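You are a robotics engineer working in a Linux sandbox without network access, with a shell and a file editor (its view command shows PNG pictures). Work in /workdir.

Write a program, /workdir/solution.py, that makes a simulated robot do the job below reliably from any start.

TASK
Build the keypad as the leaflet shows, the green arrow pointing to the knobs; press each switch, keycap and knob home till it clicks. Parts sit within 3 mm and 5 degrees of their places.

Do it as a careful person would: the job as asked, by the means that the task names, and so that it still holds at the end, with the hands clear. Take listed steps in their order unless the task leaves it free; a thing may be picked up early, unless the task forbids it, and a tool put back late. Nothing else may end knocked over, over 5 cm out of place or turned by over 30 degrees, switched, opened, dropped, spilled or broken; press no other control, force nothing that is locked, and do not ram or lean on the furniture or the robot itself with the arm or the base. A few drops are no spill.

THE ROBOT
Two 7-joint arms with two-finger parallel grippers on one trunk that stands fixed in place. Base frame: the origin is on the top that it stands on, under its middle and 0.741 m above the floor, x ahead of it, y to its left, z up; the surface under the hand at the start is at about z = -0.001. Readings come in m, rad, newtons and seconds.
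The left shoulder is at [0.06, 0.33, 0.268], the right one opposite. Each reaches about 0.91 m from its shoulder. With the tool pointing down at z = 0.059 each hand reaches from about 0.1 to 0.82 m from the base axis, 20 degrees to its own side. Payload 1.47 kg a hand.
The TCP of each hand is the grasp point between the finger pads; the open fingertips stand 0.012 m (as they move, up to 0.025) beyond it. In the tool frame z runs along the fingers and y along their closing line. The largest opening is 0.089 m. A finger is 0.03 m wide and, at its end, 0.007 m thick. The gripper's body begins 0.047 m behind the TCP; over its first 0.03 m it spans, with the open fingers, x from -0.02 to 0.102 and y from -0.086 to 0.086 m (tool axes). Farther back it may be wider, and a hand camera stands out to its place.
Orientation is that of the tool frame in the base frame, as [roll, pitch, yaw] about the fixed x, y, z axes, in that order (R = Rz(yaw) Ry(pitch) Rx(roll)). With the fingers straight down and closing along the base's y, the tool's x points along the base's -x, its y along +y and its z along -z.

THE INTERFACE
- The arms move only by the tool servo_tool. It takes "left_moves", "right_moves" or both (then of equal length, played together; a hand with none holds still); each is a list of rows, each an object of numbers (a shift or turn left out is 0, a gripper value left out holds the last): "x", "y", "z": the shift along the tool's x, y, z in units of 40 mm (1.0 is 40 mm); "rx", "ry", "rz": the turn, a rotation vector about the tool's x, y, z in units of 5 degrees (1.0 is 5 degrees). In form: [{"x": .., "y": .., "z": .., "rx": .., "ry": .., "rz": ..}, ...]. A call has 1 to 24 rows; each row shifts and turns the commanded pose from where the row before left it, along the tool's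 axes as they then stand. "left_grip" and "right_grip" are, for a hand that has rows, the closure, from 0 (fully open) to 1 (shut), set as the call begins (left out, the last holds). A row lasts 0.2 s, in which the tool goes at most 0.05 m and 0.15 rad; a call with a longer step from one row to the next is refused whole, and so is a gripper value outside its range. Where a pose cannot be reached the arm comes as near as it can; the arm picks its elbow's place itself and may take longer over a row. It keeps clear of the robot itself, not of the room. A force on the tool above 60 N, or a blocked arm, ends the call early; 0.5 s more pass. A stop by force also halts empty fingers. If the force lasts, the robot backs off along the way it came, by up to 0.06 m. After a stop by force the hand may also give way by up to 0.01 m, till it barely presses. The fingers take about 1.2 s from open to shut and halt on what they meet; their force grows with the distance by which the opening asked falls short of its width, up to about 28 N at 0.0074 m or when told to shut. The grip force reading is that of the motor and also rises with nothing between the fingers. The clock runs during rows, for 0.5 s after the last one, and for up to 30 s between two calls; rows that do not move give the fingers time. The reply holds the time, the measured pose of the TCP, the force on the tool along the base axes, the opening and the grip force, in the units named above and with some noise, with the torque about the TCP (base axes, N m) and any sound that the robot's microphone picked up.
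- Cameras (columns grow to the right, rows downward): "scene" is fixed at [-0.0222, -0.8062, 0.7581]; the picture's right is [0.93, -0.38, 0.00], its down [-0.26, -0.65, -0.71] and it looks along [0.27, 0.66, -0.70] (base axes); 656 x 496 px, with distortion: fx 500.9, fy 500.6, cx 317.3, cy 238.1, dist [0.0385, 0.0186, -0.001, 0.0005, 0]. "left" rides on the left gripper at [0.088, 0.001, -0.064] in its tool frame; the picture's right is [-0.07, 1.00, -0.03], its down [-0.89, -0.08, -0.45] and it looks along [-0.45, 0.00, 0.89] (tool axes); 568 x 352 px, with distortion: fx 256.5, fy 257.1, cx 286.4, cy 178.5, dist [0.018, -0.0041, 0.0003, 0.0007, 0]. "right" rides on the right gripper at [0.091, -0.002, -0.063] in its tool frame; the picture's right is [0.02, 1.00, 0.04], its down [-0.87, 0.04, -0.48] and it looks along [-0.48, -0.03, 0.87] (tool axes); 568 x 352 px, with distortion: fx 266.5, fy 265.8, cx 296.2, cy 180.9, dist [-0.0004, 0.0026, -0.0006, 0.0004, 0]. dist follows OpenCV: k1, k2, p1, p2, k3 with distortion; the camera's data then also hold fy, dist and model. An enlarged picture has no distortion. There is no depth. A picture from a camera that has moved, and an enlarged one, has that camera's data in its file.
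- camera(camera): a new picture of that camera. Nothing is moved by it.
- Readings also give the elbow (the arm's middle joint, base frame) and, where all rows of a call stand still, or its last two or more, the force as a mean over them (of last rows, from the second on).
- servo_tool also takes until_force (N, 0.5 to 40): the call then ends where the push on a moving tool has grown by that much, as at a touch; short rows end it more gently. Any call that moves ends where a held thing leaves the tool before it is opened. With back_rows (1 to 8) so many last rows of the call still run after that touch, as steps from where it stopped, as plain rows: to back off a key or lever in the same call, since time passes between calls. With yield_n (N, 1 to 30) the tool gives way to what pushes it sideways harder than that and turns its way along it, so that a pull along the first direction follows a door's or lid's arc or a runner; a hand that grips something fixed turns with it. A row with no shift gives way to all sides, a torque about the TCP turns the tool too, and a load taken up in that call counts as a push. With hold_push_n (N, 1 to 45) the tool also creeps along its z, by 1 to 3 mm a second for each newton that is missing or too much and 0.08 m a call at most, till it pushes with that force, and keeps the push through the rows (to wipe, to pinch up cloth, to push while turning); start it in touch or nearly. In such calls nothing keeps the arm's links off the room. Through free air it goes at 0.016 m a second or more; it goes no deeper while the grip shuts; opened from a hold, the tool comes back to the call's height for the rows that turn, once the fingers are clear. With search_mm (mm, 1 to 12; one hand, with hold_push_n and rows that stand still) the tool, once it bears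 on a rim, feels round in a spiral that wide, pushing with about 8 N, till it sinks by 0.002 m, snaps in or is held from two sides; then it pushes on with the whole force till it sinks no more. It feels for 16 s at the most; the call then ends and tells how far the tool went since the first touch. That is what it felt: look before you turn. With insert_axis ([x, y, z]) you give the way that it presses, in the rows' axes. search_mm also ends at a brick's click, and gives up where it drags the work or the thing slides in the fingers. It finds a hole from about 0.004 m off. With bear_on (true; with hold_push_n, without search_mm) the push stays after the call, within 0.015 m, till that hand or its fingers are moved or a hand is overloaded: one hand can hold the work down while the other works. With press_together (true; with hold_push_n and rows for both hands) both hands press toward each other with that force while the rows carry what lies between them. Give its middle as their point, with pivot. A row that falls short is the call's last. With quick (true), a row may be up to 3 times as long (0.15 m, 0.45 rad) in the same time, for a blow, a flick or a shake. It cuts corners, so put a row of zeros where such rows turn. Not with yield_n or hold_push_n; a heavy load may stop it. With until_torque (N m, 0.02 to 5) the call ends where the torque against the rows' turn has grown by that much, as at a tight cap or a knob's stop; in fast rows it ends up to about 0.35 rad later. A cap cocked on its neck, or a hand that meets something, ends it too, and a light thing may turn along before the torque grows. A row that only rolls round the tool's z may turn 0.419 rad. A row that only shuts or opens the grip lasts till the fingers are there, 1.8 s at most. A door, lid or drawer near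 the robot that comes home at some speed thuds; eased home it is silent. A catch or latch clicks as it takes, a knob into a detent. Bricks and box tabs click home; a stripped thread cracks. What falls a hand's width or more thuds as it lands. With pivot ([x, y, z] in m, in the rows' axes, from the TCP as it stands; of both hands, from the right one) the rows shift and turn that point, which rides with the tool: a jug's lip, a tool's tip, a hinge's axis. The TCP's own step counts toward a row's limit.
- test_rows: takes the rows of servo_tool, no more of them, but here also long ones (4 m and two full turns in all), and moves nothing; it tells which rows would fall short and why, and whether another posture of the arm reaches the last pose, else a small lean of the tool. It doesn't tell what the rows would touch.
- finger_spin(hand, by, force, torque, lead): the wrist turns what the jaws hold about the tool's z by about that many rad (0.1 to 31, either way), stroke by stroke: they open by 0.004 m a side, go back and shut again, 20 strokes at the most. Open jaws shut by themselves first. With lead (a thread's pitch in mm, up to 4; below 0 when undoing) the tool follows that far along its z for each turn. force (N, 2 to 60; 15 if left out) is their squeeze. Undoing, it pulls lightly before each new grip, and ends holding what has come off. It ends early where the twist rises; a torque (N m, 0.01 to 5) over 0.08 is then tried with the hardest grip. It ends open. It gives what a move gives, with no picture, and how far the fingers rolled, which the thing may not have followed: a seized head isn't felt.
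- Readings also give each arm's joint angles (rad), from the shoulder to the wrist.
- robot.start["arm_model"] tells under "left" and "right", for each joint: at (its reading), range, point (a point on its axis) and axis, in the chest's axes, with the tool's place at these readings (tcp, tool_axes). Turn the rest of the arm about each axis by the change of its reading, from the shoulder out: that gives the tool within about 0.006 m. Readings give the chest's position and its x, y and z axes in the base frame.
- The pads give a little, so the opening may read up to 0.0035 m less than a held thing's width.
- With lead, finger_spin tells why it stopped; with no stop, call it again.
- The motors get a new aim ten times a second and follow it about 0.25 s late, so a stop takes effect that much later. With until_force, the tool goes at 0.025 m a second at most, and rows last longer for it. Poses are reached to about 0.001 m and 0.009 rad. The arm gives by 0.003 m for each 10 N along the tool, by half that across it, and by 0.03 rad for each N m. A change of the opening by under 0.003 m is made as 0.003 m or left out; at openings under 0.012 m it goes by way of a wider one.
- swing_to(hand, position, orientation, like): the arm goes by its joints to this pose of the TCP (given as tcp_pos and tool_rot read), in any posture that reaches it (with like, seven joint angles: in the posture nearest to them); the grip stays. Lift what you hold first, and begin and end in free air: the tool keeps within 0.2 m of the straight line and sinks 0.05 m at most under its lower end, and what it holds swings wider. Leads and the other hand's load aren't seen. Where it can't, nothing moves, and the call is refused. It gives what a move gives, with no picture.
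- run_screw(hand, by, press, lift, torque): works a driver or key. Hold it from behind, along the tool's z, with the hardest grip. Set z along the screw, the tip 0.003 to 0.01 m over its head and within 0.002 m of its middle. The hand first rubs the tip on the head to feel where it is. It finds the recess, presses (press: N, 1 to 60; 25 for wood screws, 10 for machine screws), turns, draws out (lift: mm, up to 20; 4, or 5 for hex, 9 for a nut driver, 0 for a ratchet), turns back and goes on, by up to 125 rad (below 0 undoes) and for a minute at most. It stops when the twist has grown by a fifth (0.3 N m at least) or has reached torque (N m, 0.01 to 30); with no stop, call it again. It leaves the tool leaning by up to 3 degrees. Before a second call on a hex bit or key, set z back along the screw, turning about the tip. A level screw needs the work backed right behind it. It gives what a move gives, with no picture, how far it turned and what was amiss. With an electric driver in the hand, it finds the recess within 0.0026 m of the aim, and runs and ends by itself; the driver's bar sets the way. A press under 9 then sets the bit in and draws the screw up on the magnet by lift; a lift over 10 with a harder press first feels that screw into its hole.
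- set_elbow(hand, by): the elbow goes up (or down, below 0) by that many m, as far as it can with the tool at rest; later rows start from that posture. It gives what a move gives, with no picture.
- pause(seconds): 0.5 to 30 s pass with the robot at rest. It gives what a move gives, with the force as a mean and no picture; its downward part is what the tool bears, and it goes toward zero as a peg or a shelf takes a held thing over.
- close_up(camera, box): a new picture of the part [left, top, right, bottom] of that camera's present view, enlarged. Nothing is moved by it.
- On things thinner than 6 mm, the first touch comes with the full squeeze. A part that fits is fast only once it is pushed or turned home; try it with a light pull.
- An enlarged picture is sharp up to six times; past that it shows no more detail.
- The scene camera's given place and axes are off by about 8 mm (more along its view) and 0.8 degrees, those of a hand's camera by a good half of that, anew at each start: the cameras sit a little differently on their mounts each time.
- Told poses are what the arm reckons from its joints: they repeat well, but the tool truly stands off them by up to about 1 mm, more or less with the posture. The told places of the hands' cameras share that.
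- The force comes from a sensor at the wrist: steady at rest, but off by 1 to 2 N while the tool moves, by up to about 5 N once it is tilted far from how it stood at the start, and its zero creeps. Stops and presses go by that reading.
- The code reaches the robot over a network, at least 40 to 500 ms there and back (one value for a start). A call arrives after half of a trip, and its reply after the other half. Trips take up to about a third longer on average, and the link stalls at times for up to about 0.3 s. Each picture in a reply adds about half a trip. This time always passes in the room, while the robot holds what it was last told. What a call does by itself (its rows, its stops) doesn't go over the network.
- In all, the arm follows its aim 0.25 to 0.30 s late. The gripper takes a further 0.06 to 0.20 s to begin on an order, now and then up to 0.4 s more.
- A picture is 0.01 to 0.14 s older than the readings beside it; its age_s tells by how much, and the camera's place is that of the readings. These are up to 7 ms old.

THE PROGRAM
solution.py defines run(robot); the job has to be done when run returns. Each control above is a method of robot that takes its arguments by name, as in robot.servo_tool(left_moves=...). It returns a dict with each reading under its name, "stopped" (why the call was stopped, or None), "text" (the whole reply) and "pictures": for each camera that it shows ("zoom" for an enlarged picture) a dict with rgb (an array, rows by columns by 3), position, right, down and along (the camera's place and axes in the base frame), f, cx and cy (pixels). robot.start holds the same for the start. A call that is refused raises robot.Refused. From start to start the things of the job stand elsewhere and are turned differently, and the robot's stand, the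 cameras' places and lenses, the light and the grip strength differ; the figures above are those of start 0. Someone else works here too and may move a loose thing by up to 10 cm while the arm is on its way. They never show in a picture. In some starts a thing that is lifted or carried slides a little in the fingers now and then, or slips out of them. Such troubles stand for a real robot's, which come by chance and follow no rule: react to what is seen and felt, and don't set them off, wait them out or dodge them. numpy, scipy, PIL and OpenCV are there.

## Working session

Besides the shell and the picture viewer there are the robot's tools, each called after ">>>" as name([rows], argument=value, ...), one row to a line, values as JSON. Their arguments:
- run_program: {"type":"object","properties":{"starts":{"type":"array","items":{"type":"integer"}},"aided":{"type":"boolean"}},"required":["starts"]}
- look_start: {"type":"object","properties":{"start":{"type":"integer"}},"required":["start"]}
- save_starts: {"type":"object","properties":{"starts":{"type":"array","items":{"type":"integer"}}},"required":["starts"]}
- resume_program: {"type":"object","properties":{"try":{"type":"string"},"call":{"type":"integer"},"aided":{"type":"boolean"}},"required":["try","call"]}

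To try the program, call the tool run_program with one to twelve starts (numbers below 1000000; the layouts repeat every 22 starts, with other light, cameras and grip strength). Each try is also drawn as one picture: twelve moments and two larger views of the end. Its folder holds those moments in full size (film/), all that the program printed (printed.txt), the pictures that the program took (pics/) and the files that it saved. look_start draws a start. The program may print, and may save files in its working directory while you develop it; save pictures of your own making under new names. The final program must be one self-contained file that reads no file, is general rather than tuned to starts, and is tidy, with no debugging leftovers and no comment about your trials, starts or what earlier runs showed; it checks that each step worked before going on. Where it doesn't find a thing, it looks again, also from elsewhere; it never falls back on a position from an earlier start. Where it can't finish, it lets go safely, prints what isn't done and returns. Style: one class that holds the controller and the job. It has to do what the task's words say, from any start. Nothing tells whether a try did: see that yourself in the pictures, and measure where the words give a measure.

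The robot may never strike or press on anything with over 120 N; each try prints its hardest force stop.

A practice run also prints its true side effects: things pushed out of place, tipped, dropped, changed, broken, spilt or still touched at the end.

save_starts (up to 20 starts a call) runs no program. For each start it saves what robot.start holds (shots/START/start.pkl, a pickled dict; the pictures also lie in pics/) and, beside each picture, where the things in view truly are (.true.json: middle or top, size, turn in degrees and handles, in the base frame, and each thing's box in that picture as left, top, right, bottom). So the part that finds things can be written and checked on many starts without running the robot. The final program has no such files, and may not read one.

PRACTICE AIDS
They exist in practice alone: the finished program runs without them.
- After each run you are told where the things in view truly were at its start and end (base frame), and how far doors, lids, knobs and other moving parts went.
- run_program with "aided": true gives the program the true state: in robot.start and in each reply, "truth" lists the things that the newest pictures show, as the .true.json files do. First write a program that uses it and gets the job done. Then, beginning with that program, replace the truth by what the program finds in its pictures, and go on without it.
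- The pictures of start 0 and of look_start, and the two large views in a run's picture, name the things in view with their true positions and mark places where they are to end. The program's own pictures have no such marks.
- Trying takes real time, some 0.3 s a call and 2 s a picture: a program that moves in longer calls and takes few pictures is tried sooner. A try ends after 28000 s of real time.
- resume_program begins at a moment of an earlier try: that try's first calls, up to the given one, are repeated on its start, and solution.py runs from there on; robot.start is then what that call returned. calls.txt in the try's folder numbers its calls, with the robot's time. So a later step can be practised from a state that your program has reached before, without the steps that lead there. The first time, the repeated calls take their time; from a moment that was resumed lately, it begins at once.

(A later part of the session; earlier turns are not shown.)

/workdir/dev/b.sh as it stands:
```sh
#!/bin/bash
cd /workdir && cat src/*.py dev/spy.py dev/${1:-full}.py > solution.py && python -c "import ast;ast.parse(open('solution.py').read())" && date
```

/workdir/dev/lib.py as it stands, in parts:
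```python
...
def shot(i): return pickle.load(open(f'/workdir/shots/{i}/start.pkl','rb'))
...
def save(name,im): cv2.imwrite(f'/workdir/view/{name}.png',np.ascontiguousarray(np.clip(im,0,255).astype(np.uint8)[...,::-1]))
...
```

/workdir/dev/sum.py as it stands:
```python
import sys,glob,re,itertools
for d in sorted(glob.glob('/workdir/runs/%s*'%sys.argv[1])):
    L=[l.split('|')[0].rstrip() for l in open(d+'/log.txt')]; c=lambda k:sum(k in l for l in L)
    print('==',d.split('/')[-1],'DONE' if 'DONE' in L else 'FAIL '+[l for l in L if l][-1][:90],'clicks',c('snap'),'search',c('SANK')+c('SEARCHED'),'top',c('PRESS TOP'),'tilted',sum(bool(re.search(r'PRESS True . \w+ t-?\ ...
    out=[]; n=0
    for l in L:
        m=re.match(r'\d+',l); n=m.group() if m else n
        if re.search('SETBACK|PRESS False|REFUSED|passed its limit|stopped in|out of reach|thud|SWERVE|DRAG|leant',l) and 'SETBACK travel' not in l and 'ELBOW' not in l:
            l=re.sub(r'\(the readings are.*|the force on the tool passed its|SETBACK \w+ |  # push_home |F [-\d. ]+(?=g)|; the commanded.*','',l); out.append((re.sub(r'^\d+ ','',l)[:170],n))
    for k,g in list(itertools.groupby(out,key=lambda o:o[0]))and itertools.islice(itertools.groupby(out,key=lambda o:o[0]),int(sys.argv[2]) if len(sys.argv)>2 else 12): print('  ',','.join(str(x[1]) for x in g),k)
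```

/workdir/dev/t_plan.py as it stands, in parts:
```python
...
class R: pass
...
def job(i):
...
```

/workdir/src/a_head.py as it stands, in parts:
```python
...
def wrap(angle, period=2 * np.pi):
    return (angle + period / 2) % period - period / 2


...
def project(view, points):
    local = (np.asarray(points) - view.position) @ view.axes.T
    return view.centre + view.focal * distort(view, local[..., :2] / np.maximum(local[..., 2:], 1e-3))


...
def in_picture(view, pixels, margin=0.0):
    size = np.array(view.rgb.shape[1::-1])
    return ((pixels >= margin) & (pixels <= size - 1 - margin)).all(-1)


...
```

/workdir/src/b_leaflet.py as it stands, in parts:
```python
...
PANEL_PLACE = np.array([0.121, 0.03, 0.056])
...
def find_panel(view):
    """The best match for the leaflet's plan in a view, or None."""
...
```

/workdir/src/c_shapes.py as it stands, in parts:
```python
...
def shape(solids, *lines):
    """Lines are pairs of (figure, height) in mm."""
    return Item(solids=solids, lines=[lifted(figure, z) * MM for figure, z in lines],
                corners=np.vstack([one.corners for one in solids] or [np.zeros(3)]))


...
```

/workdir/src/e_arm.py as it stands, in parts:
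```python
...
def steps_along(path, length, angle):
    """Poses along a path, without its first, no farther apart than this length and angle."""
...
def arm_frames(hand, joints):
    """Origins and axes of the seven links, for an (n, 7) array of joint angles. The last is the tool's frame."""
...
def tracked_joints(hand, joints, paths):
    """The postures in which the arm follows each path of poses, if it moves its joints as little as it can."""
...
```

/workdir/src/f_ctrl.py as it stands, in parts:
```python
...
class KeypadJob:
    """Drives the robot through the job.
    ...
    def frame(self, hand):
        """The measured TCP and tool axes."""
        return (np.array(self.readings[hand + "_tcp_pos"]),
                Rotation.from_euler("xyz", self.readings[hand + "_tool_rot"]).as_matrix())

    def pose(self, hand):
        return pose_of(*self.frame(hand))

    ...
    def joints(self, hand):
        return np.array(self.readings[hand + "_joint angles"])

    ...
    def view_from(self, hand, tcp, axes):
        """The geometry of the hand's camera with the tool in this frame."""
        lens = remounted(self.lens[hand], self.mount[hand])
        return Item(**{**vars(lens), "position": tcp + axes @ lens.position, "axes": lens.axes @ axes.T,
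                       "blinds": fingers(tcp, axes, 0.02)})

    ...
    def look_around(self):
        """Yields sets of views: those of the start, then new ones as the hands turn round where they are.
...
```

```bash
cd /workdir && cat > dev/t_look.py <<'E'
__name__='x'; exec(open('dev/t_plan.py').read())
def setq(j,h,q):
    o,a=arm_frames(h,q); j.readings.update({h+'_joint angles':q,h+'_tcp_pos':o[6][0],h+'_tool_rot':Rotation.from_matrix(a[6][0]).as_euler('xyz')})
for i in map(int,sys.argv[1:]):
    r=R(); r.start=shot(i); j=KeypadJob(r)
    found=[n for n,v in j.first_views.items() if find_panel(v)]
    j0=job(i%22); P=j0.leaflet.origin+j0.leaflet.axes@PANEL_PLACE if j0 else None
    out=[]
    def move(h,*path,**k):
        s=j.pose(h); s[3]=path[0][3]-wrap(path[0][3]-s[3]); S=steps_along([s,*path],.045,.14); setq(j,h,tracked_joints(h,j.joints(h),S[None])[0,-1])
        v=j.view_from(h,*j.frame(h)); out.append('%s%d/%d%s'%(h[0],np.degrees(j.pose(h)[3]),j.pose(h)[2]*100,'*' if P is not None and in_picture(v,project(v,P),40) else ''))
    j.move=move; j.in_reach=lambda *a:True; j.look=lambda *a:None
    for _ in j.look_around(): pass
    print(i,found,' '.join(out),flush=True)
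E
python dev/t_look.py 108 $(seq 0 21)
```

```text
108 [] l-149/37 r150/29* r105/29* r60/29* r15/29* r-29/29* r-74/29
0 ['scene', 'right', 'left'] l-149/32* r-150/39* l-104/32 r-105/39* l-59/32 r-60/39* l-14/32* r-15/39* l30/32* r29/39 l75/32* r74/39
1 ['scene', 'right', 'left'] r149/29* r104/29* r59/29 r14/29 r-30/29 r-75/29*
2 ['scene'] l-150/27* r149/37* r104/37 r59/37 r14/37 r-30/37 r-75/37*
3 ['scene', 'right', 'left'] l-149/37* r150/30* l-104/37 r105/30* r60/30 r15/30 r-29/30* r-74/30*
4 ['scene', 'left'] l-149/27* l-104/27 l-59/27 l-14/27 l30/27* l75/27*
5 ['scene'] l-150/36* l-105/36 l-60/36 l-15/36 l29/36 l74/36*
6 ['scene', 'right', 'left'] l-150/31 r150/34* r105/34 r60/34 r15/34 r-29/34* r-74/34*
7 ['right'] l-150/35 r149/33* l-105/35 r104/29* l-60/35 l-15/35 l29/35* l74/35*
8 ['scene', 'right'] l-150/31 r150/35* l-105/31 r105/35 l-60/31 r60/35 l-15/31 r15/35 l29/31* r-29/35* l74/31* r-74/35*
9 ['scene', 'right'] l-149/31 r-149/34* l-104/31 l-59/31 l-14/31* l30/31* l75/31*
10 ['right', 'left'] l-149/35 r149/35* l-104/35 l-59/35 l-14/35 l30/35* l75/35*
11 ['scene', 'left'] l-150/39* l-105/39 l-60/39 l-15/39 l29/39* l74/39*
12 ['scene', 'right', 'left'] l-150/39* r150/29* l-105/39 l-60/39 l-15/39 l29/39* l74/39*
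13 ['scene', 'right', 'left'] l-150/36 l-105/36 l-60/36 l-15/36 l29/36 l74/36*
14 ['right'] l-149/33 r150/32* l-104/33 l-59/33 l-14/33 l30/33 l75/33*
15 ['scene', 'right', 'left'] l-150/35 r149/36* l-105/35 r104/36* l-60/35 r59/36 l-15/35 r14/36* l29/35* r-30/36* l74/35* r-75/36*
16 ['scene', 'right'] l-150/34 r150/36* r105/28*
17 ['scene', 'right'] l-149/32 r150/31* l-104/32 l-59/32 l-14/32 l30/32* l75/32*
18 ['scene', 'right'] l150/30* r149/30* l105/30* r104/30 l60/30* r59/30 l15/30 r14/30 l-29/30 r-30/30* l-74/30 r-75/30*
19 ['scene', 'right', 'left'] l-149/39 l-104/39 l-59/39 l-14/39 l30/39 l75/39*
20 ['scene', 'right'] l-150/37 r150/30* r105/30* r60/30* r15/30* r-29/30* r-74/30
21 ['scene', 'right', 'left'] l-150/39* r150/38* l-105/35 r105/38* r60/38 r15/38 r-29/38 r-74/38
```

```bash
cd /workdir && cat > /tmp/v.py <<'E'
exec(open('dev/lib.py').read())
s=shot(108); ims=[s['pictures'][k]['rgb'] for k in ('scene','left','right')]
H=max(i.shape[0] for i in ims)
a=ims[0]; b=np.vstack([ims[1],ims[2]]); a=cv2.resize(a,None,fx=b.shape[0]/a.shape[0],fy=b.shape[0]/a.shape[0])
save('a',np.hstack([a,b]))
E
python /tmp/v.py
```

```text
(no output)
```

View /workdir/view/a.png

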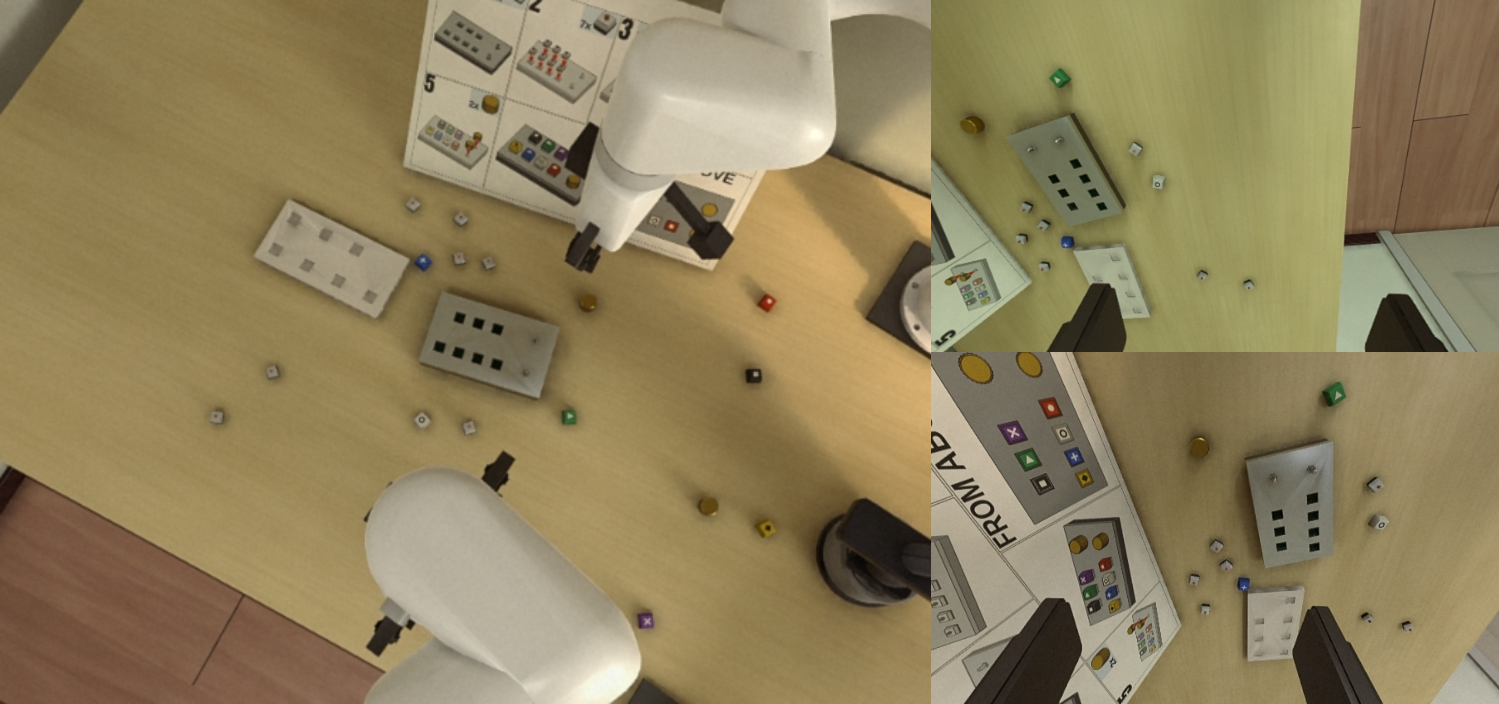

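```bash
cd /workdir && dev/b.sh full
```

```text
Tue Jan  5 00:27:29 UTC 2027
```

>>> run_program(starts=[108,29,37,39,27,35,36,46])

```text
start 108: the program ran to its end; ended at 680 s after 460 calls; force stops 0; side effects: none; picture: runs/020_start108/film.png
truly, at the start (base frame, m): keypad case middle [0.509, 0.046, 0.01], turned -162.0 degrees; key switch middle [0.638, -0.075, 0.001], turned -10.0 degrees; black keycap middle [0.218, -0.116, -0.001], turned -53.0 degrees; key switch middle [0.711, 0.23, 0.001], turned -34.0 degrees; green keycap middle [0.377, 0.062, -0.001], turned -143.0 degrees; key switch middle [0.609, -0.029, 0.001], turned -133.0 degrees; purple keycap middle [0.172, 0.211, -0.001], turned 38.0 degrees; key switch middle [0.47, 0.145, 0.001], turned 52.0 degrees; yellow keycap middle [0.112, 0.038, -0.001], turned -26.0 degrees; key switch middle [0.574, -0.046, 0.001], turned -32.0 degrees; blue keycap middle [0.644, 0.002, -0.001], turned 86.0 degrees; key switch middle [0.702, -0.054, 0.001], turned 176.0 degrees; white keycap middle [0.523, 0.171, -0.001], turned -102.0 degrees; key switch middle [0.73, 0.314, 0.001], turned 31.0 degrees; red keycap middle [0.253, -0.209, -0.001], turned -94.0 degrees; brass knob middle [0.181, 0.056, 0.001], turned -14.0 degrees
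truly, at the end (base frame, m): keypad case middle [0.509, 0.046, 0.01], turned -162.0 degrees; key switch middle [0.487, 0.063, 0.018], turned 18.0 degrees; black keycap middle [0.559, 0.04, 0.027], turned -72.0 degrees; key switch middle [0.534, 0.078, 0.018], turned -72.0 degrees; green keycap middle [0.536, 0.033, 0.027], turned -163.0 degrees; key switch middle [0.536, 0.033, 0.018], turned -163.0 degrees; purple keycap middle [0.512, 0.025, 0.027], turned 107.0 degrees; key switch middle [0.559, 0.04, 0.018], turned 18.0 degrees; yellow keycap middle [0.557, 0.085, 0.027], turned -72.0 degrees; key switch middle [0.512, 0.025, 0.018], turned -73.0 degrees; blue keycap middle [0.644, 0.003, -0.001], turned 87.0 degrees; key switch middle [0.511, 0.07, 0.018], turned -162.0 degrees; white keycap middle [0.523, 0.171, -0.001], turned -102.0 degrees; key switch middle [0.557, 0.085, 0.018], turned 18.0 degrees; red keycap middle [0.253, -0.209, -0.001], turned -94.0 degrees; brass knob middle [0.439, -0.075, 0.001], turned -45.0 degrees
Stopped: the blue could not be taken where it was seen. Not fitted: blue in seat 5, white in seat 6, red in seat 7, knob in seat 8, knob in seat 9.

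start 29: the program ran to its end; ended at 426 s after 568 calls; force stops 0; side effects: none; picture: runs/020_start29/film.png
truly, at the start (base frame, m): keypad case middle [0.136, 0.03, 0.013], turned -65.0 degrees; key switch middle [0.041, 0.16, 0.003], turned -33.0 degrees; black keycap middle [0.332, -0.323, 0.002], turned 3.0 degrees; key switch middle [0.096, 0.205, 0.003], turned 32.0 degrees; green keycap middle [0.328, -0.379, 0.002], turned 122.0 degrees; key switch middle [0.214, 0.094, 0.003], turned -80.0 degrees; purple keycap middle [0.339, -0.247, 0.002], turned 119.0 degrees; key switch middle [0.138, 0.369, 0.003], turned 121.0 degrees; yellow keycap middle [0.271, 0.045, 0.002], turned 69.0 degrees; key switch middle [0.328, 0.109, 0.003], turned -87.0 degrees; blue keycap middle [0.254, -0.042, 0.002], turned -165.0 degrees; key switch middle [0.363, 0.287, 0.003], turned 71.0 degrees; white keycap middle [0.278, -0.075, 0.002], turned 65.0 degrees; key switch middle [0.226, 0.381, 0.003], turned -45.0 degrees; red keycap middle [0.244, -0.101, 0.002], turned -76.0 degrees; brass knob middle [0.277, -0.158, 0.003], turned -17.0 degrees
truly, at the end (base frame, m): keypad case middle [0.135, 0.03, 0.013], turned -65.0 degrees; key switch middle [0.11, 0.029, 0.021], turned -65.0 degrees; black keycap middle [0.332, -0.323, 0.002], turned 3.0 degrees; key switch middle [0.099, 0.052, 0.021], turned 115.0 degrees; green keycap middle [0.328, -0.379, 0.002], turned 122.0 degrees; key switch middle [0.135, 0.083, 0.021], turned -65.0 degrees; purple keycap middle [0.339, -0.247, 0.002], turned 119.0 degrees; key switch middle [0.138, 0.369, 0.003], turned 121.0 degrees; yellow keycap middle [0.271, 0.045, 0.002], turned 69.0 degrees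; key switch middle [0.156, 0.036, 0.021], turned -65.0 degrees; blue keycap middle [0.254, -0.042, 0.002], turned -165.0 degrees; key switch middle [0.145, 0.06, 0.021], turned 116.0 degrees; white keycap middle [0.278, -0.075, 0.002], turned 65.0 degrees; key switch middle [0.088, 0.075, 0.021], turned 25.0 degrees; red keycap middle [0.244, -0.101, 0.002], turned -76.0 degrees; brass knob middle [0.277, -0.158, 0.003], turned -17.0 degrees
Stopped: a part is out of reach. Not fitted: switch in seat 7, black in seat 1, green in seat 2, purple in seat 3, yellow in seat 4, blue in seat 5, white in seat 6, red in seat 7, knob in seat 8, knob in seat 9.

start 37: the program ran to its end; ended at 707 s after 595 calls; force stops 0; side effects: none; picture: runs/020_start37/film.png
truly, at the start (base frame, m): keypad case middle [0.226, -0.04, 0.011], turned -83.0 degrees; key switch middle [0.348, 0.16, 0.002], turned 160.0 degrees; black keycap middle [0.272, -0.349, 0.0], turned -149.0 degrees; key switch middle [0.316, 0.074, 0.002], turned -141.0 degrees; green keycap middle [0.349, -0.218, 0.0], turned -87.0 degrees; key switch middle [0.13, -0.059, 0.002], turned 119.0 degrees; purple keycap middle [0.46, -0.24, 0.0], turned 176.0 degrees; key switch middle [0.07, 0.233, 0.002], turned -90.0 degrees; yellow keycap middle [0.362, -0.454, 0.0], turned 161.0 degrees; key switch middle [0.031, 0.093, 0.002], turned 176.0 degrees; blue keycap middle [0.422, -0.35, 0.0], turned 111.0 degrees; key switch middle [0.306, 0.16, 0.002], turned -8.0 degrees; white keycap middle [0.356, -0.039, 0.0], turned 118.0 degrees; key switch middle [0.338, -0.004, 0.002], turned -63.0 degrees; red keycap middle [0.365, -0.401, 0.0], turned -17.0 degrees; brass knob middle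 [0.066, -0.06, 0.002], turned 179.0 degrees
truly, at the end (base frame, m): keypad case middle [0.225, -0.04, 0.011], turned -84.0 degrees; black keycap middle [0.241, 0.009, 0.029], turned -173.0 degrees; key switch middle [0.243, -0.016, 0.019], turned -174.0 degrees; green keycap middle [0.243, -0.016, 0.029], turned -83.0 degrees; purple keycap middle [0.246, -0.041, 0.029], turned -173.0 degrees; key switch middle [0.204, -0.058, 0.019], turned 96.0 degrees; yellow keycap middle [0.195, 0.016, 0.029], turned -174.0 degrees; blue keycap middle [0.198, -0.009, 0.029], turned 96.0 degrees; white keycap middle [0.201, -0.034, 0.029], turned 96.0 degrees; key switch middle [0.241, 0.009, 0.019], turned -84.0 degrees; red keycap middle [0.204, -0.058, 0.029], turned 6.0 degrees; brass knob middle [0.208, -0.096, 0.027], turned -168.0 degrees; brass knob middle [0.252, -0.091, 0.027], turned 6.0 degrees; leaflet middle [0.5, 0.028, 0.135], turned -85.0 degrees
The keypad is built.

start 39: the program ran to its end; ended at 1168 s after 1430 calls; force stops 0; side effects: none; picture: runs/020_start39/film.png
truly, at the start (base frame, m): keypad case middle [0.346, -0.093, 0.01], turned 147.0 degrees; key switch middle [0.222, 0.348, 0.001], turned -57.0 degrees; purple keycap middle [0.201, -0.278, -0.001], turned 136.0 degrees; key switch middle [0.395, 0.295, 0.001], turned 50.0 degrees; green keycap middle [0.175, 0.039, -0.001], turned -179.0 degrees; key switch middle [0.363, 0.002, 0.001], turned 8.0 degrees; blue keycap middle [0.355, -0.316, -0.001], turned 9.0 degrees; key switch middle [0.321, 0.026, 0.001], turned -85.0 degrees; yellow keycap middle [0.15, -0.044, -0.001], turned 95.0 degrees; key switch middle [0.448, 0.068, 0.001], turned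 -178.0 degrees; red keycap middle [0.151, -0.088, -0.001], turned -57.0 degrees; key switch middle [0.478, 0.12, 0.001], turned 13.0 degrees; white keycap middle [0.274, -0.28, -0.001], turned -76.0 degrees; key switch middle [0.571, 0.192, 0.001], turned -114.0 degrees; black keycap middle [0.158, -0.344, -0.001], turned -80.0 degrees; brass knob middle [0.202, -0.07, 0.001], turned 147.0 degrees
truly, at the end (base frame, m): keypad case middle [0.346, -0.093, 0.01], turned 146.0 degrees; key switch middle [0.386, -0.093, 0.018], turned -34.0 degrees; purple keycap middle [0.373, -0.136, 0.027], turned 147.0 degrees; key switch middle [0.332, -0.109, 0.018], turned -34.0 degrees; green keycap middle [0.352, -0.122, 0.027], turned 147.0 degrees; key switch middle [0.373, -0.136, 0.018], turned -34.0 degrees; blue keycap middle [0.332, -0.109, 0.027], turned 57.0 degrees; key switch middle [0.352, -0.122, 0.018], turned -34.0 degrees; yellow keycap middle [0.407, -0.106, 0.027], turned 56.0 degrees; key switch middle [0.407, -0.106, 0.018], turned -123.0 degrees; red keycap middle [0.386, -0.093, 0.027], turned -33.0 degrees; key switch middle [0.346, -0.066, 0.018], turned 56.0 degrees; white keycap middle [0.366, -0.079, 0.027], turned -33.0 degrees; key switch middle [0.366, -0.079, 0.018], turned -124.0 degrees; black keycap middle [0.158, -0.344, -0.001], turned -80.0 degrees; brass knob middle [0.202, -0.07, 0.001], turned 147.0 degrees
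Stopped: a part is out of reach. Not fitted: black in seat 7, knob in seat 8, knob in seat 9.

start 27: the program ran to its end; ended at 640 s after 426 calls; force stops 0; side effects: none; picture: runs/020_start27/film.png
truly, at the start (base frame, m): keypad case middle [0.232, -0.102, 0.01], turned 3.0 degrees; key switch middle [0.251, 0.227, 0.0], turned -168.0 degrees; purple keycap middle [0.387, -0.062, -0.001], turned -57.0 degrees; key switch middle [0.392, -0.105, 0.0], turned 50.0 degrees; green keycap middle [0.232, -0.231, -0.001], turned 165.0 degrees; key switch middle [0.124, 0.006, 0.0], turned -178.0 degrees; black keycap middle [0.357, -0.467, -0.001], turned -48.0 degrees; key switch middle [0.401, -0.218, 0.0], turned 77.0 degrees; yellow keycap middle [0.294, -0.193, -0.001], turned 121.0 degrees; key switch middle [0.251, 0.28, 0.0], turned -32.0 degrees; white keycap middle [0.34, -0.197, -0.001], turned 44.0 degrees; key switch middle [0.104, 0.072, 0.0], turned 151.0 degrees; red keycap middle [0.388, -0.014, -0.001], turned -52.0 degrees; key switch middle [0.138, 0.251, 0.0], turned 170.0 degrees; blue keycap middle [0.447, -0.369, -0.001], turned 43.0 degrees; brass knob middle [0.337, 0.036, 0.0], turned 157.0 degrees
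truly, at the end (base frame, m): keypad case middle [0.233, -0.103, 0.01], turned 3.0 degrees; key switch middle [0.225, -0.126, 0.017], turned -177.0 degrees; purple keycap middle [0.186, -0.084, 0.027], turned 3.0 degrees; key switch middle [0.186, -0.084, 0.017], turned 92.0 degrees; green keycap middle [0.211, -0.083, 0.027], turned 3.0 degrees; key switch middle [0.175, -0.128, 0.017], turned -177.0 degrees; black keycap middle [0.357, -0.467, -0.001], turned -48.0 degrees; key switch middle [0.211, -0.083, 0.017], turned 93.0 degrees; yellow keycap middle [0.294, -0.193, -0.001], turned 121.0 degrees; key switch middle [0.235, -0.082, 0.017], turned -88.0 degrees; white keycap middle [0.34, -0.197, -0.001], turned 44.0 degrees; key switch middle [0.2, -0.127, 0.017], turned 93.0 degrees; red keycap middle [0.388, -0.014, -0.001], turned -52.0 degrees; key switch middle [0.25, -0.125, 0.017], turned -178.0 degrees; blue keycap middle [0.447, -0.369, -0.001], turned 43.0 degrees; brass knob middle [0.337, 0.036, 0.0], turned 157.0 degrees
Stopped: the left hand was short of its aim. Not fitted: black in seat 3, yellow in seat 4, white in seat 5, red in seat 6, blue in seat 7, knob in seat 8, knob in seat 9.

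start 35: the program ran to its end; ended at 955 s after 1239 calls; force stops 0; side effects: none; picture: runs/020_start35/film.png
truly, at the start (base frame, m): keypad case middle [0.34, -0.14, 0.013], turned 125.0 degrees; key switch middle [0.489, 0.116, 0.003], turned -111.0 degrees; black keycap middle [0.304, -0.369, 0.002], turned 78.0 degrees; key switch middle [0.495, 0.221, 0.003], turned -116.0 degrees; green keycap middle [0.22, -0.504, 0.002], turned 57.0 degrees; key switch middle [0.186, -0.188, 0.003], turned 52.0 degrees; yellow keycap middle [0.263, -0.269, 0.002], turned 95.0 degrees; key switch middle [0.409, 0.264, 0.003], turned 73.0 degrees; purple keycap middle [0.432, -0.447, 0.002], turned -77.0 degrees; key switch middle [0.447, 0.08, 0.003], turned 52.0 degrees; blue keycap middle [0.365, -0.284, 0.002], turned 94.0 degrees; red keycap middle [0.367, -0.324, 0.002], turned 151.0 degrees; brass knob middle [0.297, -0.288, 0.003], turned -91.0 degrees; brass knob middle [0.138, -0.379, 0.003], turned -123.0 degrees; leaflet middle [0.6, -0.198, 0.131], turned -86.0 degrees
truly, at the end (base frame, m): keypad case middle [0.34, -0.142, 0.013], turned 124.0 degrees; key switch middle [0.391, -0.177, 0.02], turned -146.0 degrees; black keycap middle [0.349, -0.191, 0.03], turned 124.0 degrees; key switch middle [0.364, -0.137, 0.02], turned 125.0 degrees; green keycap middle [0.335, -0.171, 0.03], turned 124.0 degrees; key switch middle [0.349, -0.191, 0.02], turned 34.0 degrees; white keycap middle [0.321, -0.151, 0.03], turned -56.0 degrees; yellow keycap middle [0.391, -0.177, 0.03], turned 35.0 degrees; key switch middle [0.378, -0.157, 0.02], turned 34.0 degrees; purple keycap middle [0.378, -0.157, 0.03], turned -56.0 degrees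; key switch middle [0.335, -0.171, 0.02], turned 34.0 degrees; blue keycap middle [0.364, -0.137, 0.03], turned 125.0 degrees; key switch middle [0.321, -0.151, 0.02], turned -146.0 degrees; red keycap middle [0.35, -0.116, 0.03], turned -146.0 degrees; brass knob middle [0.294, -0.11, 0.028], turned -100.0 degrees; brass knob middle [0.138, -0.379, 0.003], turned -123.0 degrees
Stopped: a part is out of reach. Not fitted: knob in seat 9.

start 36: the program ran to its end; ended at 710 s after 505 calls; force stops 0; side effects: none; picture: runs/020_start36/film.png
truly, at the start (base frame, m): keypad case middle [0.329, -0.045, 0.014], turned -7.0 degrees; key switch middle [0.241, 0.11, 0.004], turned -151.0 degrees; black keycap middle [0.201, 0.001, 0.003], turned 42.0 degrees; key switch middle [0.261, 0.23, 0.004], turned -102.0 degrees; green keycap middle [0.261, -0.35, 0.003], turned -108.0 degrees; key switch middle [0.428, 0.046, 0.004], turned 114.0 degrees; purple keycap middle [0.21, -0.21, 0.003], turned 35.0 degrees; key switch middle [0.268, 0.342, 0.004], turned 32.0 degrees; yellow keycap middle [0.258, -0.125, 0.003], turned 55.0 degrees; key switch middle [0.457, 0.152, 0.004], turned 143.0 degrees; blue keycap middle [0.129, -0.139, 0.003], turned 170.0 degrees; key switch middle [0.545, 0.172, 0.004], turned -161.0 degrees; white keycap middle [0.133, -0.249, 0.003], turned -89.0 degrees; key switch middle [0.302, -0.161, 0.004], turned -15.0 degrees; red keycap middle [0.16, -0.174, 0.003], turned -110.0 degrees; brass knob middle [0.146, 0.021, 0.004], turned 23.0 degrees
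truly, at the end (base frame, m): keypad case middle [0.329, -0.045, 0.014], turned -7.0 degrees; key switch middle [0.267, -0.061, 0.022], turned 173.0 degrees; black keycap middle [0.285, -0.018, 0.032], turned 83.0 degrees; key switch middle [0.292, -0.064, 0.022], turned 173.0 degrees; green keycap middle [0.31, -0.021, 0.032], turned -7.0 degrees; key switch middle [0.335, -0.024, 0.022], turned 173.0 degrees; purple keycap middle [0.335, -0.024, 0.032], turned -7.0 degrees; key switch middle [0.342, -0.07, 0.022], turned -7.0 degrees; yellow keycap middle [0.267, -0.061, 0.032], turned 84.0 degrees; key switch middle [0.285, -0.018, 0.022], turned 173.0 degrees; blue keycap middle [0.292, -0.064, 0.032], turned 173.0 degrees; key switch middle [0.317, -0.067, 0.022], turned -96.0 degrees; white keycap middle [0.132, -0.249, 0.003], turned -90.0 degrees; key switch middle [0.31, -0.021, 0.022], turned -97.0 degrees; red keycap middle [0.16, -0.174, 0.003], turned -110.0 degrees; brass knob middle [0.146, 0.021, 0.004], turned 23.0 degrees
Stopped: the left hand was short of its aim. Not fitted: white in seat 6, red in seat 7, knob in seat 8, knob in seat 9.

start 46: the program ran to its end; ended at 556 s after 392 calls; force stops 0; side effects: none; picture: runs/020_start46/film.png
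truly, at the start (base frame, m): keypad case middle [0.181, 0.074, 0.016], turned -10.0 degrees; key switch middle [0.411, 0.144, 0.006], turned 36.0 degrees; black keycap middle [0.336, -0.02, 0.005], turned 102.0 degrees; key switch middle [0.249, 0.521, 0.006], turned -69.0 degrees; green keycap middle [0.281, -0.063, 0.005], turned 136.0 degrees; key switch middle [0.314, 0.168, 0.006], turned 64.0 degrees; white keycap middle [0.342, -0.171, 0.005], turned -82.0 degrees; key switch middle [0.339, 0.066, 0.006], turned 33.0 degrees; yellow keycap middle [0.384, -0.007, 0.005], turned 82.0 degrees; key switch middle [0.304, 0.127, 0.006], turned 51.0 degrees; purple keycap middle [0.38, -0.122, 0.005], turned -49.0 degrees; key switch middle [0.171, 0.22, 0.006], turned 53.0 degrees; blue keycap middle [0.284, -0.124, 0.005], turned -143.0 degrees; key switch middle [0.372, 0.158, 0.006], turned 5.0 degrees; red keycap middle [0.258, -0.314, 0.005], turned -111.0 degrees; brass knob middle [0.463, -0.277, 0.006], turned -156.0 degrees
truly, at the end (base frame, m): keypad case middle [0.18, 0.073, 0.016], turned -10.0 degrees; key switch middle [0.167, 0.051, 0.024], turned 80.0 degrees; black keycap middle [0.336, -0.02, 0.005], turned 102.0 degrees; key switch middle [0.249, 0.521, 0.006], turned -69.0 degrees; green keycap middle [0.281, -0.063, 0.005], turned 136.0 degrees; key switch middle [0.162, 0.098, 0.024], turned 80.0 degrees; white keycap middle [0.342, -0.171, 0.005], turned -82.0 degrees; key switch middle [0.142, 0.056, 0.024], turned -10.0 degrees; yellow keycap middle [0.384, -0.007, 0.005], turned 82.0 degrees; key switch middle [0.187, 0.094, 0.024], turned 80.0 degrees; purple keycap middle [0.38, -0.122, 0.005], turned -49.0 degrees; key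 switch middle [0.137, 0.102, 0.024], turned 80.0 degrees; key switch middle [0.117, 0.06, 0.024], turned -10.0 degrees; red keycap middle [0.258, -0.314, 0.005], turned -111.0 degrees; brass knob middle [0.463, -0.277, 0.006], turned -156.0 degrees; brass knob middle [0.408, -0.161, 0.006], turned 117.0 degrees
Stopped: a part is out of reach. Not fitted: switch in seat 7, black in seat 1, green in seat 2, white in seat 3, yellow in seat 4, purple in seat 5, blue in seat 6, red in seat 7, knob in seat 8, knob in seat 9.
```

```bash
cd /workdir && python dev/sum.py 020 14
```

```text
== 020_start108 FAIL GAVE UP clicks 11 search 1 top 0 tilted 0 unreach 0 thud 0
   204 the switch could not be taken where it was seen
   397,404,412,419 the blue could not be taken where it was seen
   426 fetch/travel l t628 [526.9 191.8 321.1 -153.4 4.6] g23.6 left hand out of reach, approached as far as the arm can: row 10 (row 10: joint 7 at its end (1 is at the shoulde
   426 the left hand was short of its aim
   428 fetch/travel l t629 [526.6 191.9 321.3 -152.8 4.6] g23.6 left hand out of reach, approached as far as the arm can: row 1 (row 1: joint 7 at its end (1 is at the shoulder)
   428 the left hand was short of its aim
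   434,441,449,458 the blue could not be taken where it was seen
== 020_start27 FAIL GAVE UP clicks 9 search 0 top 0 tilted 1 unreach 6 thud 0
   267 DRAG black [172.4 -64.1 -8.1] yaw 3.0
   271 the black was hemmed in
   276 DRAG black [310.3 -52.1 4.8] yaw 3.1 tip 180
   284 the black was hemmed in
   315 DRAG black [300.6 -142.0 4.8] yaw 2.9 tip 180
   319 the black was hemmed in
   338 DRAG black [308.6 -149.1 1.2] yaw 93.4 tip 101
   342 the black was hemmed in
   353 DRAG black [309.0 -138.0 -8.1] yaw 2.9
   358 the black was hemmed in
   366 DRAG black [307.5 -138.3 4.8] yaw 2.9 tip 180
   370 the black was hemmed in
   377 DRAG black [307.5 -138.4 4.8] yaw 2.9 tip 180
   381 the black was hemmed in
== 020_start29 FAIL GAVE UP clicks 6 search 2 top 0 tilted 1 unreach 140 thud 0
   106   # move SWERVE right 186 -0.72 -0.43 1.92 2.26 0.57 0.81 2.22 0.21 0.29 1.03 2.28 -0.38 0.75 2.92
   131 the switch could not be taken where it was seen
   274 DRAG switch [137.6 369.8 -5.4] yaw 30.7
   280 a part is out of reach
   304 DRAG switch [137.6 369.8 -5.4] yaw 30.7
   312 a part is out of reach
   336 DRAG switch [137.6 369.8 -5.4] yaw 30.7
   344 a part is out of reach
   368 DRAG switch [137.6 369.8 -5.4] yaw 30.7
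   376 a part is out of reach
   399 DRAG switch [137.6 369.8 -5.4] yaw 30.7
   407 a part is out of reach
   432 DRAG switch [137.6 369.8 -5.4] yaw 30.7
   440 a part is out of reach
== 020_start35 FAIL GAVE UP clicks 15 search 0 top 1 tilted 1 unreach 223 thud 0
   591 DRAG knob [139.0 -378.8 -4.6] yaw 5.0
   616 a part is out of reach
   666 DRAG knob [139.0 -378.8 -4.6] yaw 5.0
   691 a part is out of reach
   736 DRAG knob [139.0 -378.8 -4.6] yaw 5.0
   756 a part is out of reach
   806 DRAG knob [139.0 -378.8 -4.6] yaw 5.0
   829 a part is out of reach
   879 DRAG knob [139.0 -378.8 -4.6] yaw 5.0
   902 a part is out of reach
   943 DRAG knob [139.0 -378.8 -4.6] yaw 5.0
   963 a part is out of reach
   1013 DRAG knob [139.0 -378.8 -4.6] yaw 5.0
   1034 a part is out of reach
== 020_start36 FAIL GAVE UP clicks 12 search 1 top 5 tilted 0 unreach 13 thud 0
   231 pick/rise r t361 [267.1 343.0 68.2 32.2 -0.2] g0.0 stopped in row 5 (right hand): the held thing left the tool
   231 a part slipped out of the right hand
   486 DRAG white [133.6 -249.9 -3.9] yaw 0.8
   494 the white was hemmed in
   495 build/rise l t699 [122.7 -260.5 60.3 44.5 -15.1] g0.0 left hand out of reach, approached as far as the arm can: row 3 (row 3: the arm would meet the other arm; short by 0
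   495 the left hand was short of its aim
   496 build/rise l t700 [122.7 -260.4 60.0 44.5 -15.1] g0.0 left hand out of reach, approached as far as the arm can: row 1 (row 1: the arm would meet the other arm; short by 0
   496 the left hand was short of its aim
   497 build/rise l t701 [122.7 -260.4 60.0 44.5 -15.1] g0.0 left hand out of reach, approached as far as the arm can: row 1 (row 1: the arm would meet the other arm; short by 0
   497 the left hand was short of its aim
   498 build/rise l t702 [122.7 -260.4 60.0 44.5 -15.1] g0.0 left hand out of reach, approached as far as the arm can: row 1 (row 1: the arm would meet the other arm; short by 0
   498 the left hand was short of its aim
   499 build/rise l t703 [122.7 -260.4 60.0 44.5 -15.1] g0.0 left hand out of reach, approached as far as the arm can: row 1 (row 1: the arm would meet the other arm; short by 0
   499 the left hand was short of its aim
== 020_start37 DONE clicks 16 search 4 top 0 tilted 1 unreach 27 thud 0
   146 fetch/travel r t178 [219.3 1.9 65.3 -160.9 1.6] g21.8 right hand out of reach, approached as far as the arm can: row 11 (row 11: the arm would meet the robot's body; shor
   146 the right hand was short of its aim
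   148 fetch/travel r t180 [219.4 1.9 65.7 -160.9 1.6] g21.8 right hand out of reach, approached as far as the arm can: row 1 (row 1: the arm would meet the robot's body; short 
   148 the right hand was short of its aim
   210 insert/travel l t278 [304.1 55.3 65.0 25.3 0.7] g0.0 stopped in row 7 (left hand): the held thing left the tool
   210 a part slipped out of the left hand
   328 DRAG switch [67.8 232.3 -6.6] yaw 0.2
   352 a part is out of reach
== 020_start39 FAIL GAVE UP clicks 13 search 3 top 0 tilted 0 unreach 221 thud 0
   173 fetch/travel l t248 [359.6 14.9 66.7 85.6 2.4] g22.0 left hand out of reach, approached as far as the arm can: row 8 (row 8: joint 7 at its end (1 is at the shoulder); sh
   173 the left hand was short of its aim
   494 DRAG black [159.2 -344.4 -7.3] yaw 10.2
   539 a part is out of reach
   595 DRAG black [159.2 -344.4 -7.3] yaw 10.2
   640 a part is out of reach
   694 DRAG black [159.2 -344.4 -7.3] yaw 10.2
   744 a part is out of reach
   796 DRAG black [159.2 -344.4 -7.3] yaw 10.2
   841 a part is out of reach
   893 DRAG black [159.2 -344.4 -7.3] yaw 10.2
   943 a part is out of reach
   993 DRAG black [159.2 -344.4 -7.3] yaw 10.2
   1038 a part is out of reach
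== 020_start46 FAIL GAVE UP clicks 6 search 2 top 0 tilted 0 unreach 1 thud 0
   17 sight_case/travel l t39 [190.3 59.9 95.9 172.2 1.3] g0.0 left hand out of reach, approached as far as the arm can: row 4 (row 4: the arm would meet the robot's body; shor
   17 the left hand was short of its aim
   20   # move SWERVE left 86 -0.37 -1.88 1.26 2.66 1.44 1.99 2.67 -0.28 -1.61 1.3 2.67 1.34 1.73 2.71
   24 sight_case/travel l t46 [179.0 58.9 76.0 168.8 0.2] g0.0 left hand out of reach, approached as far as the arm can: row 4 (row 4: joint 2, 7 at its end (1 is at the should
   24 the left hand was short of its aim
   26   # move SWERVE left 91 -0.41 -2.0 1.23 2.66 1.49 2.11 2.66 -0.3 -1.71 1.28 2.67 1.38 1.82 2.7
   30 sight_case/travel l t55 [178.9 60.9 81.4 169.5 0.1] g0.0 left hand out of reach, approached as far as the arm can: row 4 (row 4: joint 2, 7 at its end (1 is at the should
   30 the left hand was short of its aim
   32   # move SWERVE left 93 -0.41 -2.0 1.23 2.66 1.49 2.1 2.66 -0.3 -1.7 1.29 2.67 1.38 1.82 2.69
   36 sight_case/travel l t62 [179.4 56.0 79.2 168.2 -0.3] g0.0 left hand out of reach, approached as far as the arm can: row 4 (row 4: joint 2, 7 at its end (1 is at the shoul
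   36 the left hand was short of its aim
   38   # move SWERVE left 50 -0.83 -1.01 0.58 2.27 0.49 1.77 1.7 -0.65 -0.92 0.52 2.29 0.41 1.7 1.83
   64 survey/travel r t108 [232.1 25.2 122.7 -63.1 0.2] g0.0 right hand out of reach, approached as far as the arm can: row 11 (row 11: joint 7 at its end (1 is at the shoulder
   64 the right hand was short of its aim
```

```bash
cd /workdir && cat runs/020*/log.txt | grep ' test ' | sed -E 's/^[0-9]+ test [a-z_\/]+ //; s/[-0-9.]+/N/g' | sort | uniq -c | sort -rn | head -20 | cut -c1-420
```

```text
    364 left hand would fall short: row N, N (row N: the arm would meet the robot's body; short by N m and N rad; no clear posture reaches the last pose from here)
    277 right hand would fall short: row N, N (row N: the arm would meet the robot's body; short by N m and N rad; no clear posture reaches the last pose from here)
    131 left hand would fall short: row N, N, N (row N: the arm would meet the other arm; short by N m and N rad; no clear posture reaches the last pose from here)
    115 left hand would fall short: row N, N, N (row N: the arm would meet the robot's body; short by N m and N rad; no clear posture reaches the last pose from here)
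     77 left hand would fall short: row N, N, N (row N: the arm would meet the robot's body; short by N m and N rad; no clear posture reaches the last pose from here; it does with the tool turned by [N, N, N] rad about the base axes)
     76 right hand would fall short: row N (row N: the arm would meet the other arm; short by N m and N rad; no clear posture reaches the last pose from here)
     72 left hand would fall short: row N, N (row N: the arm would meet the other arm; short by N m and N rad; no clear posture reaches the last pose from here)
     69 left hand would fall short: row N, N, N (row N: the arm would meet the other arm; short by N m and N rad; no clear posture reaches the last pose from here; it does with the tool turned by [N, N, N] rad about the base axes)
     60 right hand would fall short: row N, N (row N: the arm would meet the other arm; short by N m and N rad; no clear posture reaches the last pose from here)
     57 left hand would fall short: row N, N (row N: the arm would meet the other arm; short by N m and N rad; no clear posture reaches the last pose from here; it does with the tool turned by [N, N, N] rad about the base axes)
     53 right hand would fall short: row N, N (row N: the arm would meet the robot's body; short by N m and N rad; no clear posture reaches the last pose from here; it does with the tool turned by [N, N, N] rad about the base axes)
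     46 left hand would fall short: row N, N (row N: the arm would meet the robot's body; short by N m and N rad; no clear posture reaches the last pose from here; it does with the tool turned by [N, N, N] rad about the base axes)
     33 right hand would fall short: row N, N, N (row N: the arm would meet the other arm; short by N m and N rad; another posture of the arm reaches the last pose)
     33 right hand would fall short: row N (row N: the arm would meet the other arm; short by N m and N rad; no clear posture reaches the last pose from here; it does with the tool turned by [N, N, N] rad about the base axes)
     29 right hand would fall short: row N, N, N (row N: the arm would meet the other arm; short by N m and N rad; no clear posture reaches the last pose from here)
     24 right hand would fall short: row N, N, N (row N: the arm would meet the robot's body; short by N m and N rad; no clear posture reaches the last pose from here)
     19 left hand would fall short: row N, N (row N: the arm would meet the robot's body; short by N m and N rad; another posture of the arm reaches the last pose)
     14 left hand would fall short: row N, N, N, N (row N: the arm would meet the other arm; short by N m and N rad; no clear posture reaches the last pose from here)
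     13 left hand would fall short: row N, N, N (row N: the arm would meet the other arm; short by N m and N rad; another posture of the arm reaches the last pose)
     11 right hand would fall short: row N, N (row N: the arm would meet the other arm; short by N m and N rad; no clear posture reaches the last pose from here; it does with the tool turned by [N, N, N] rad about the base axes)
```

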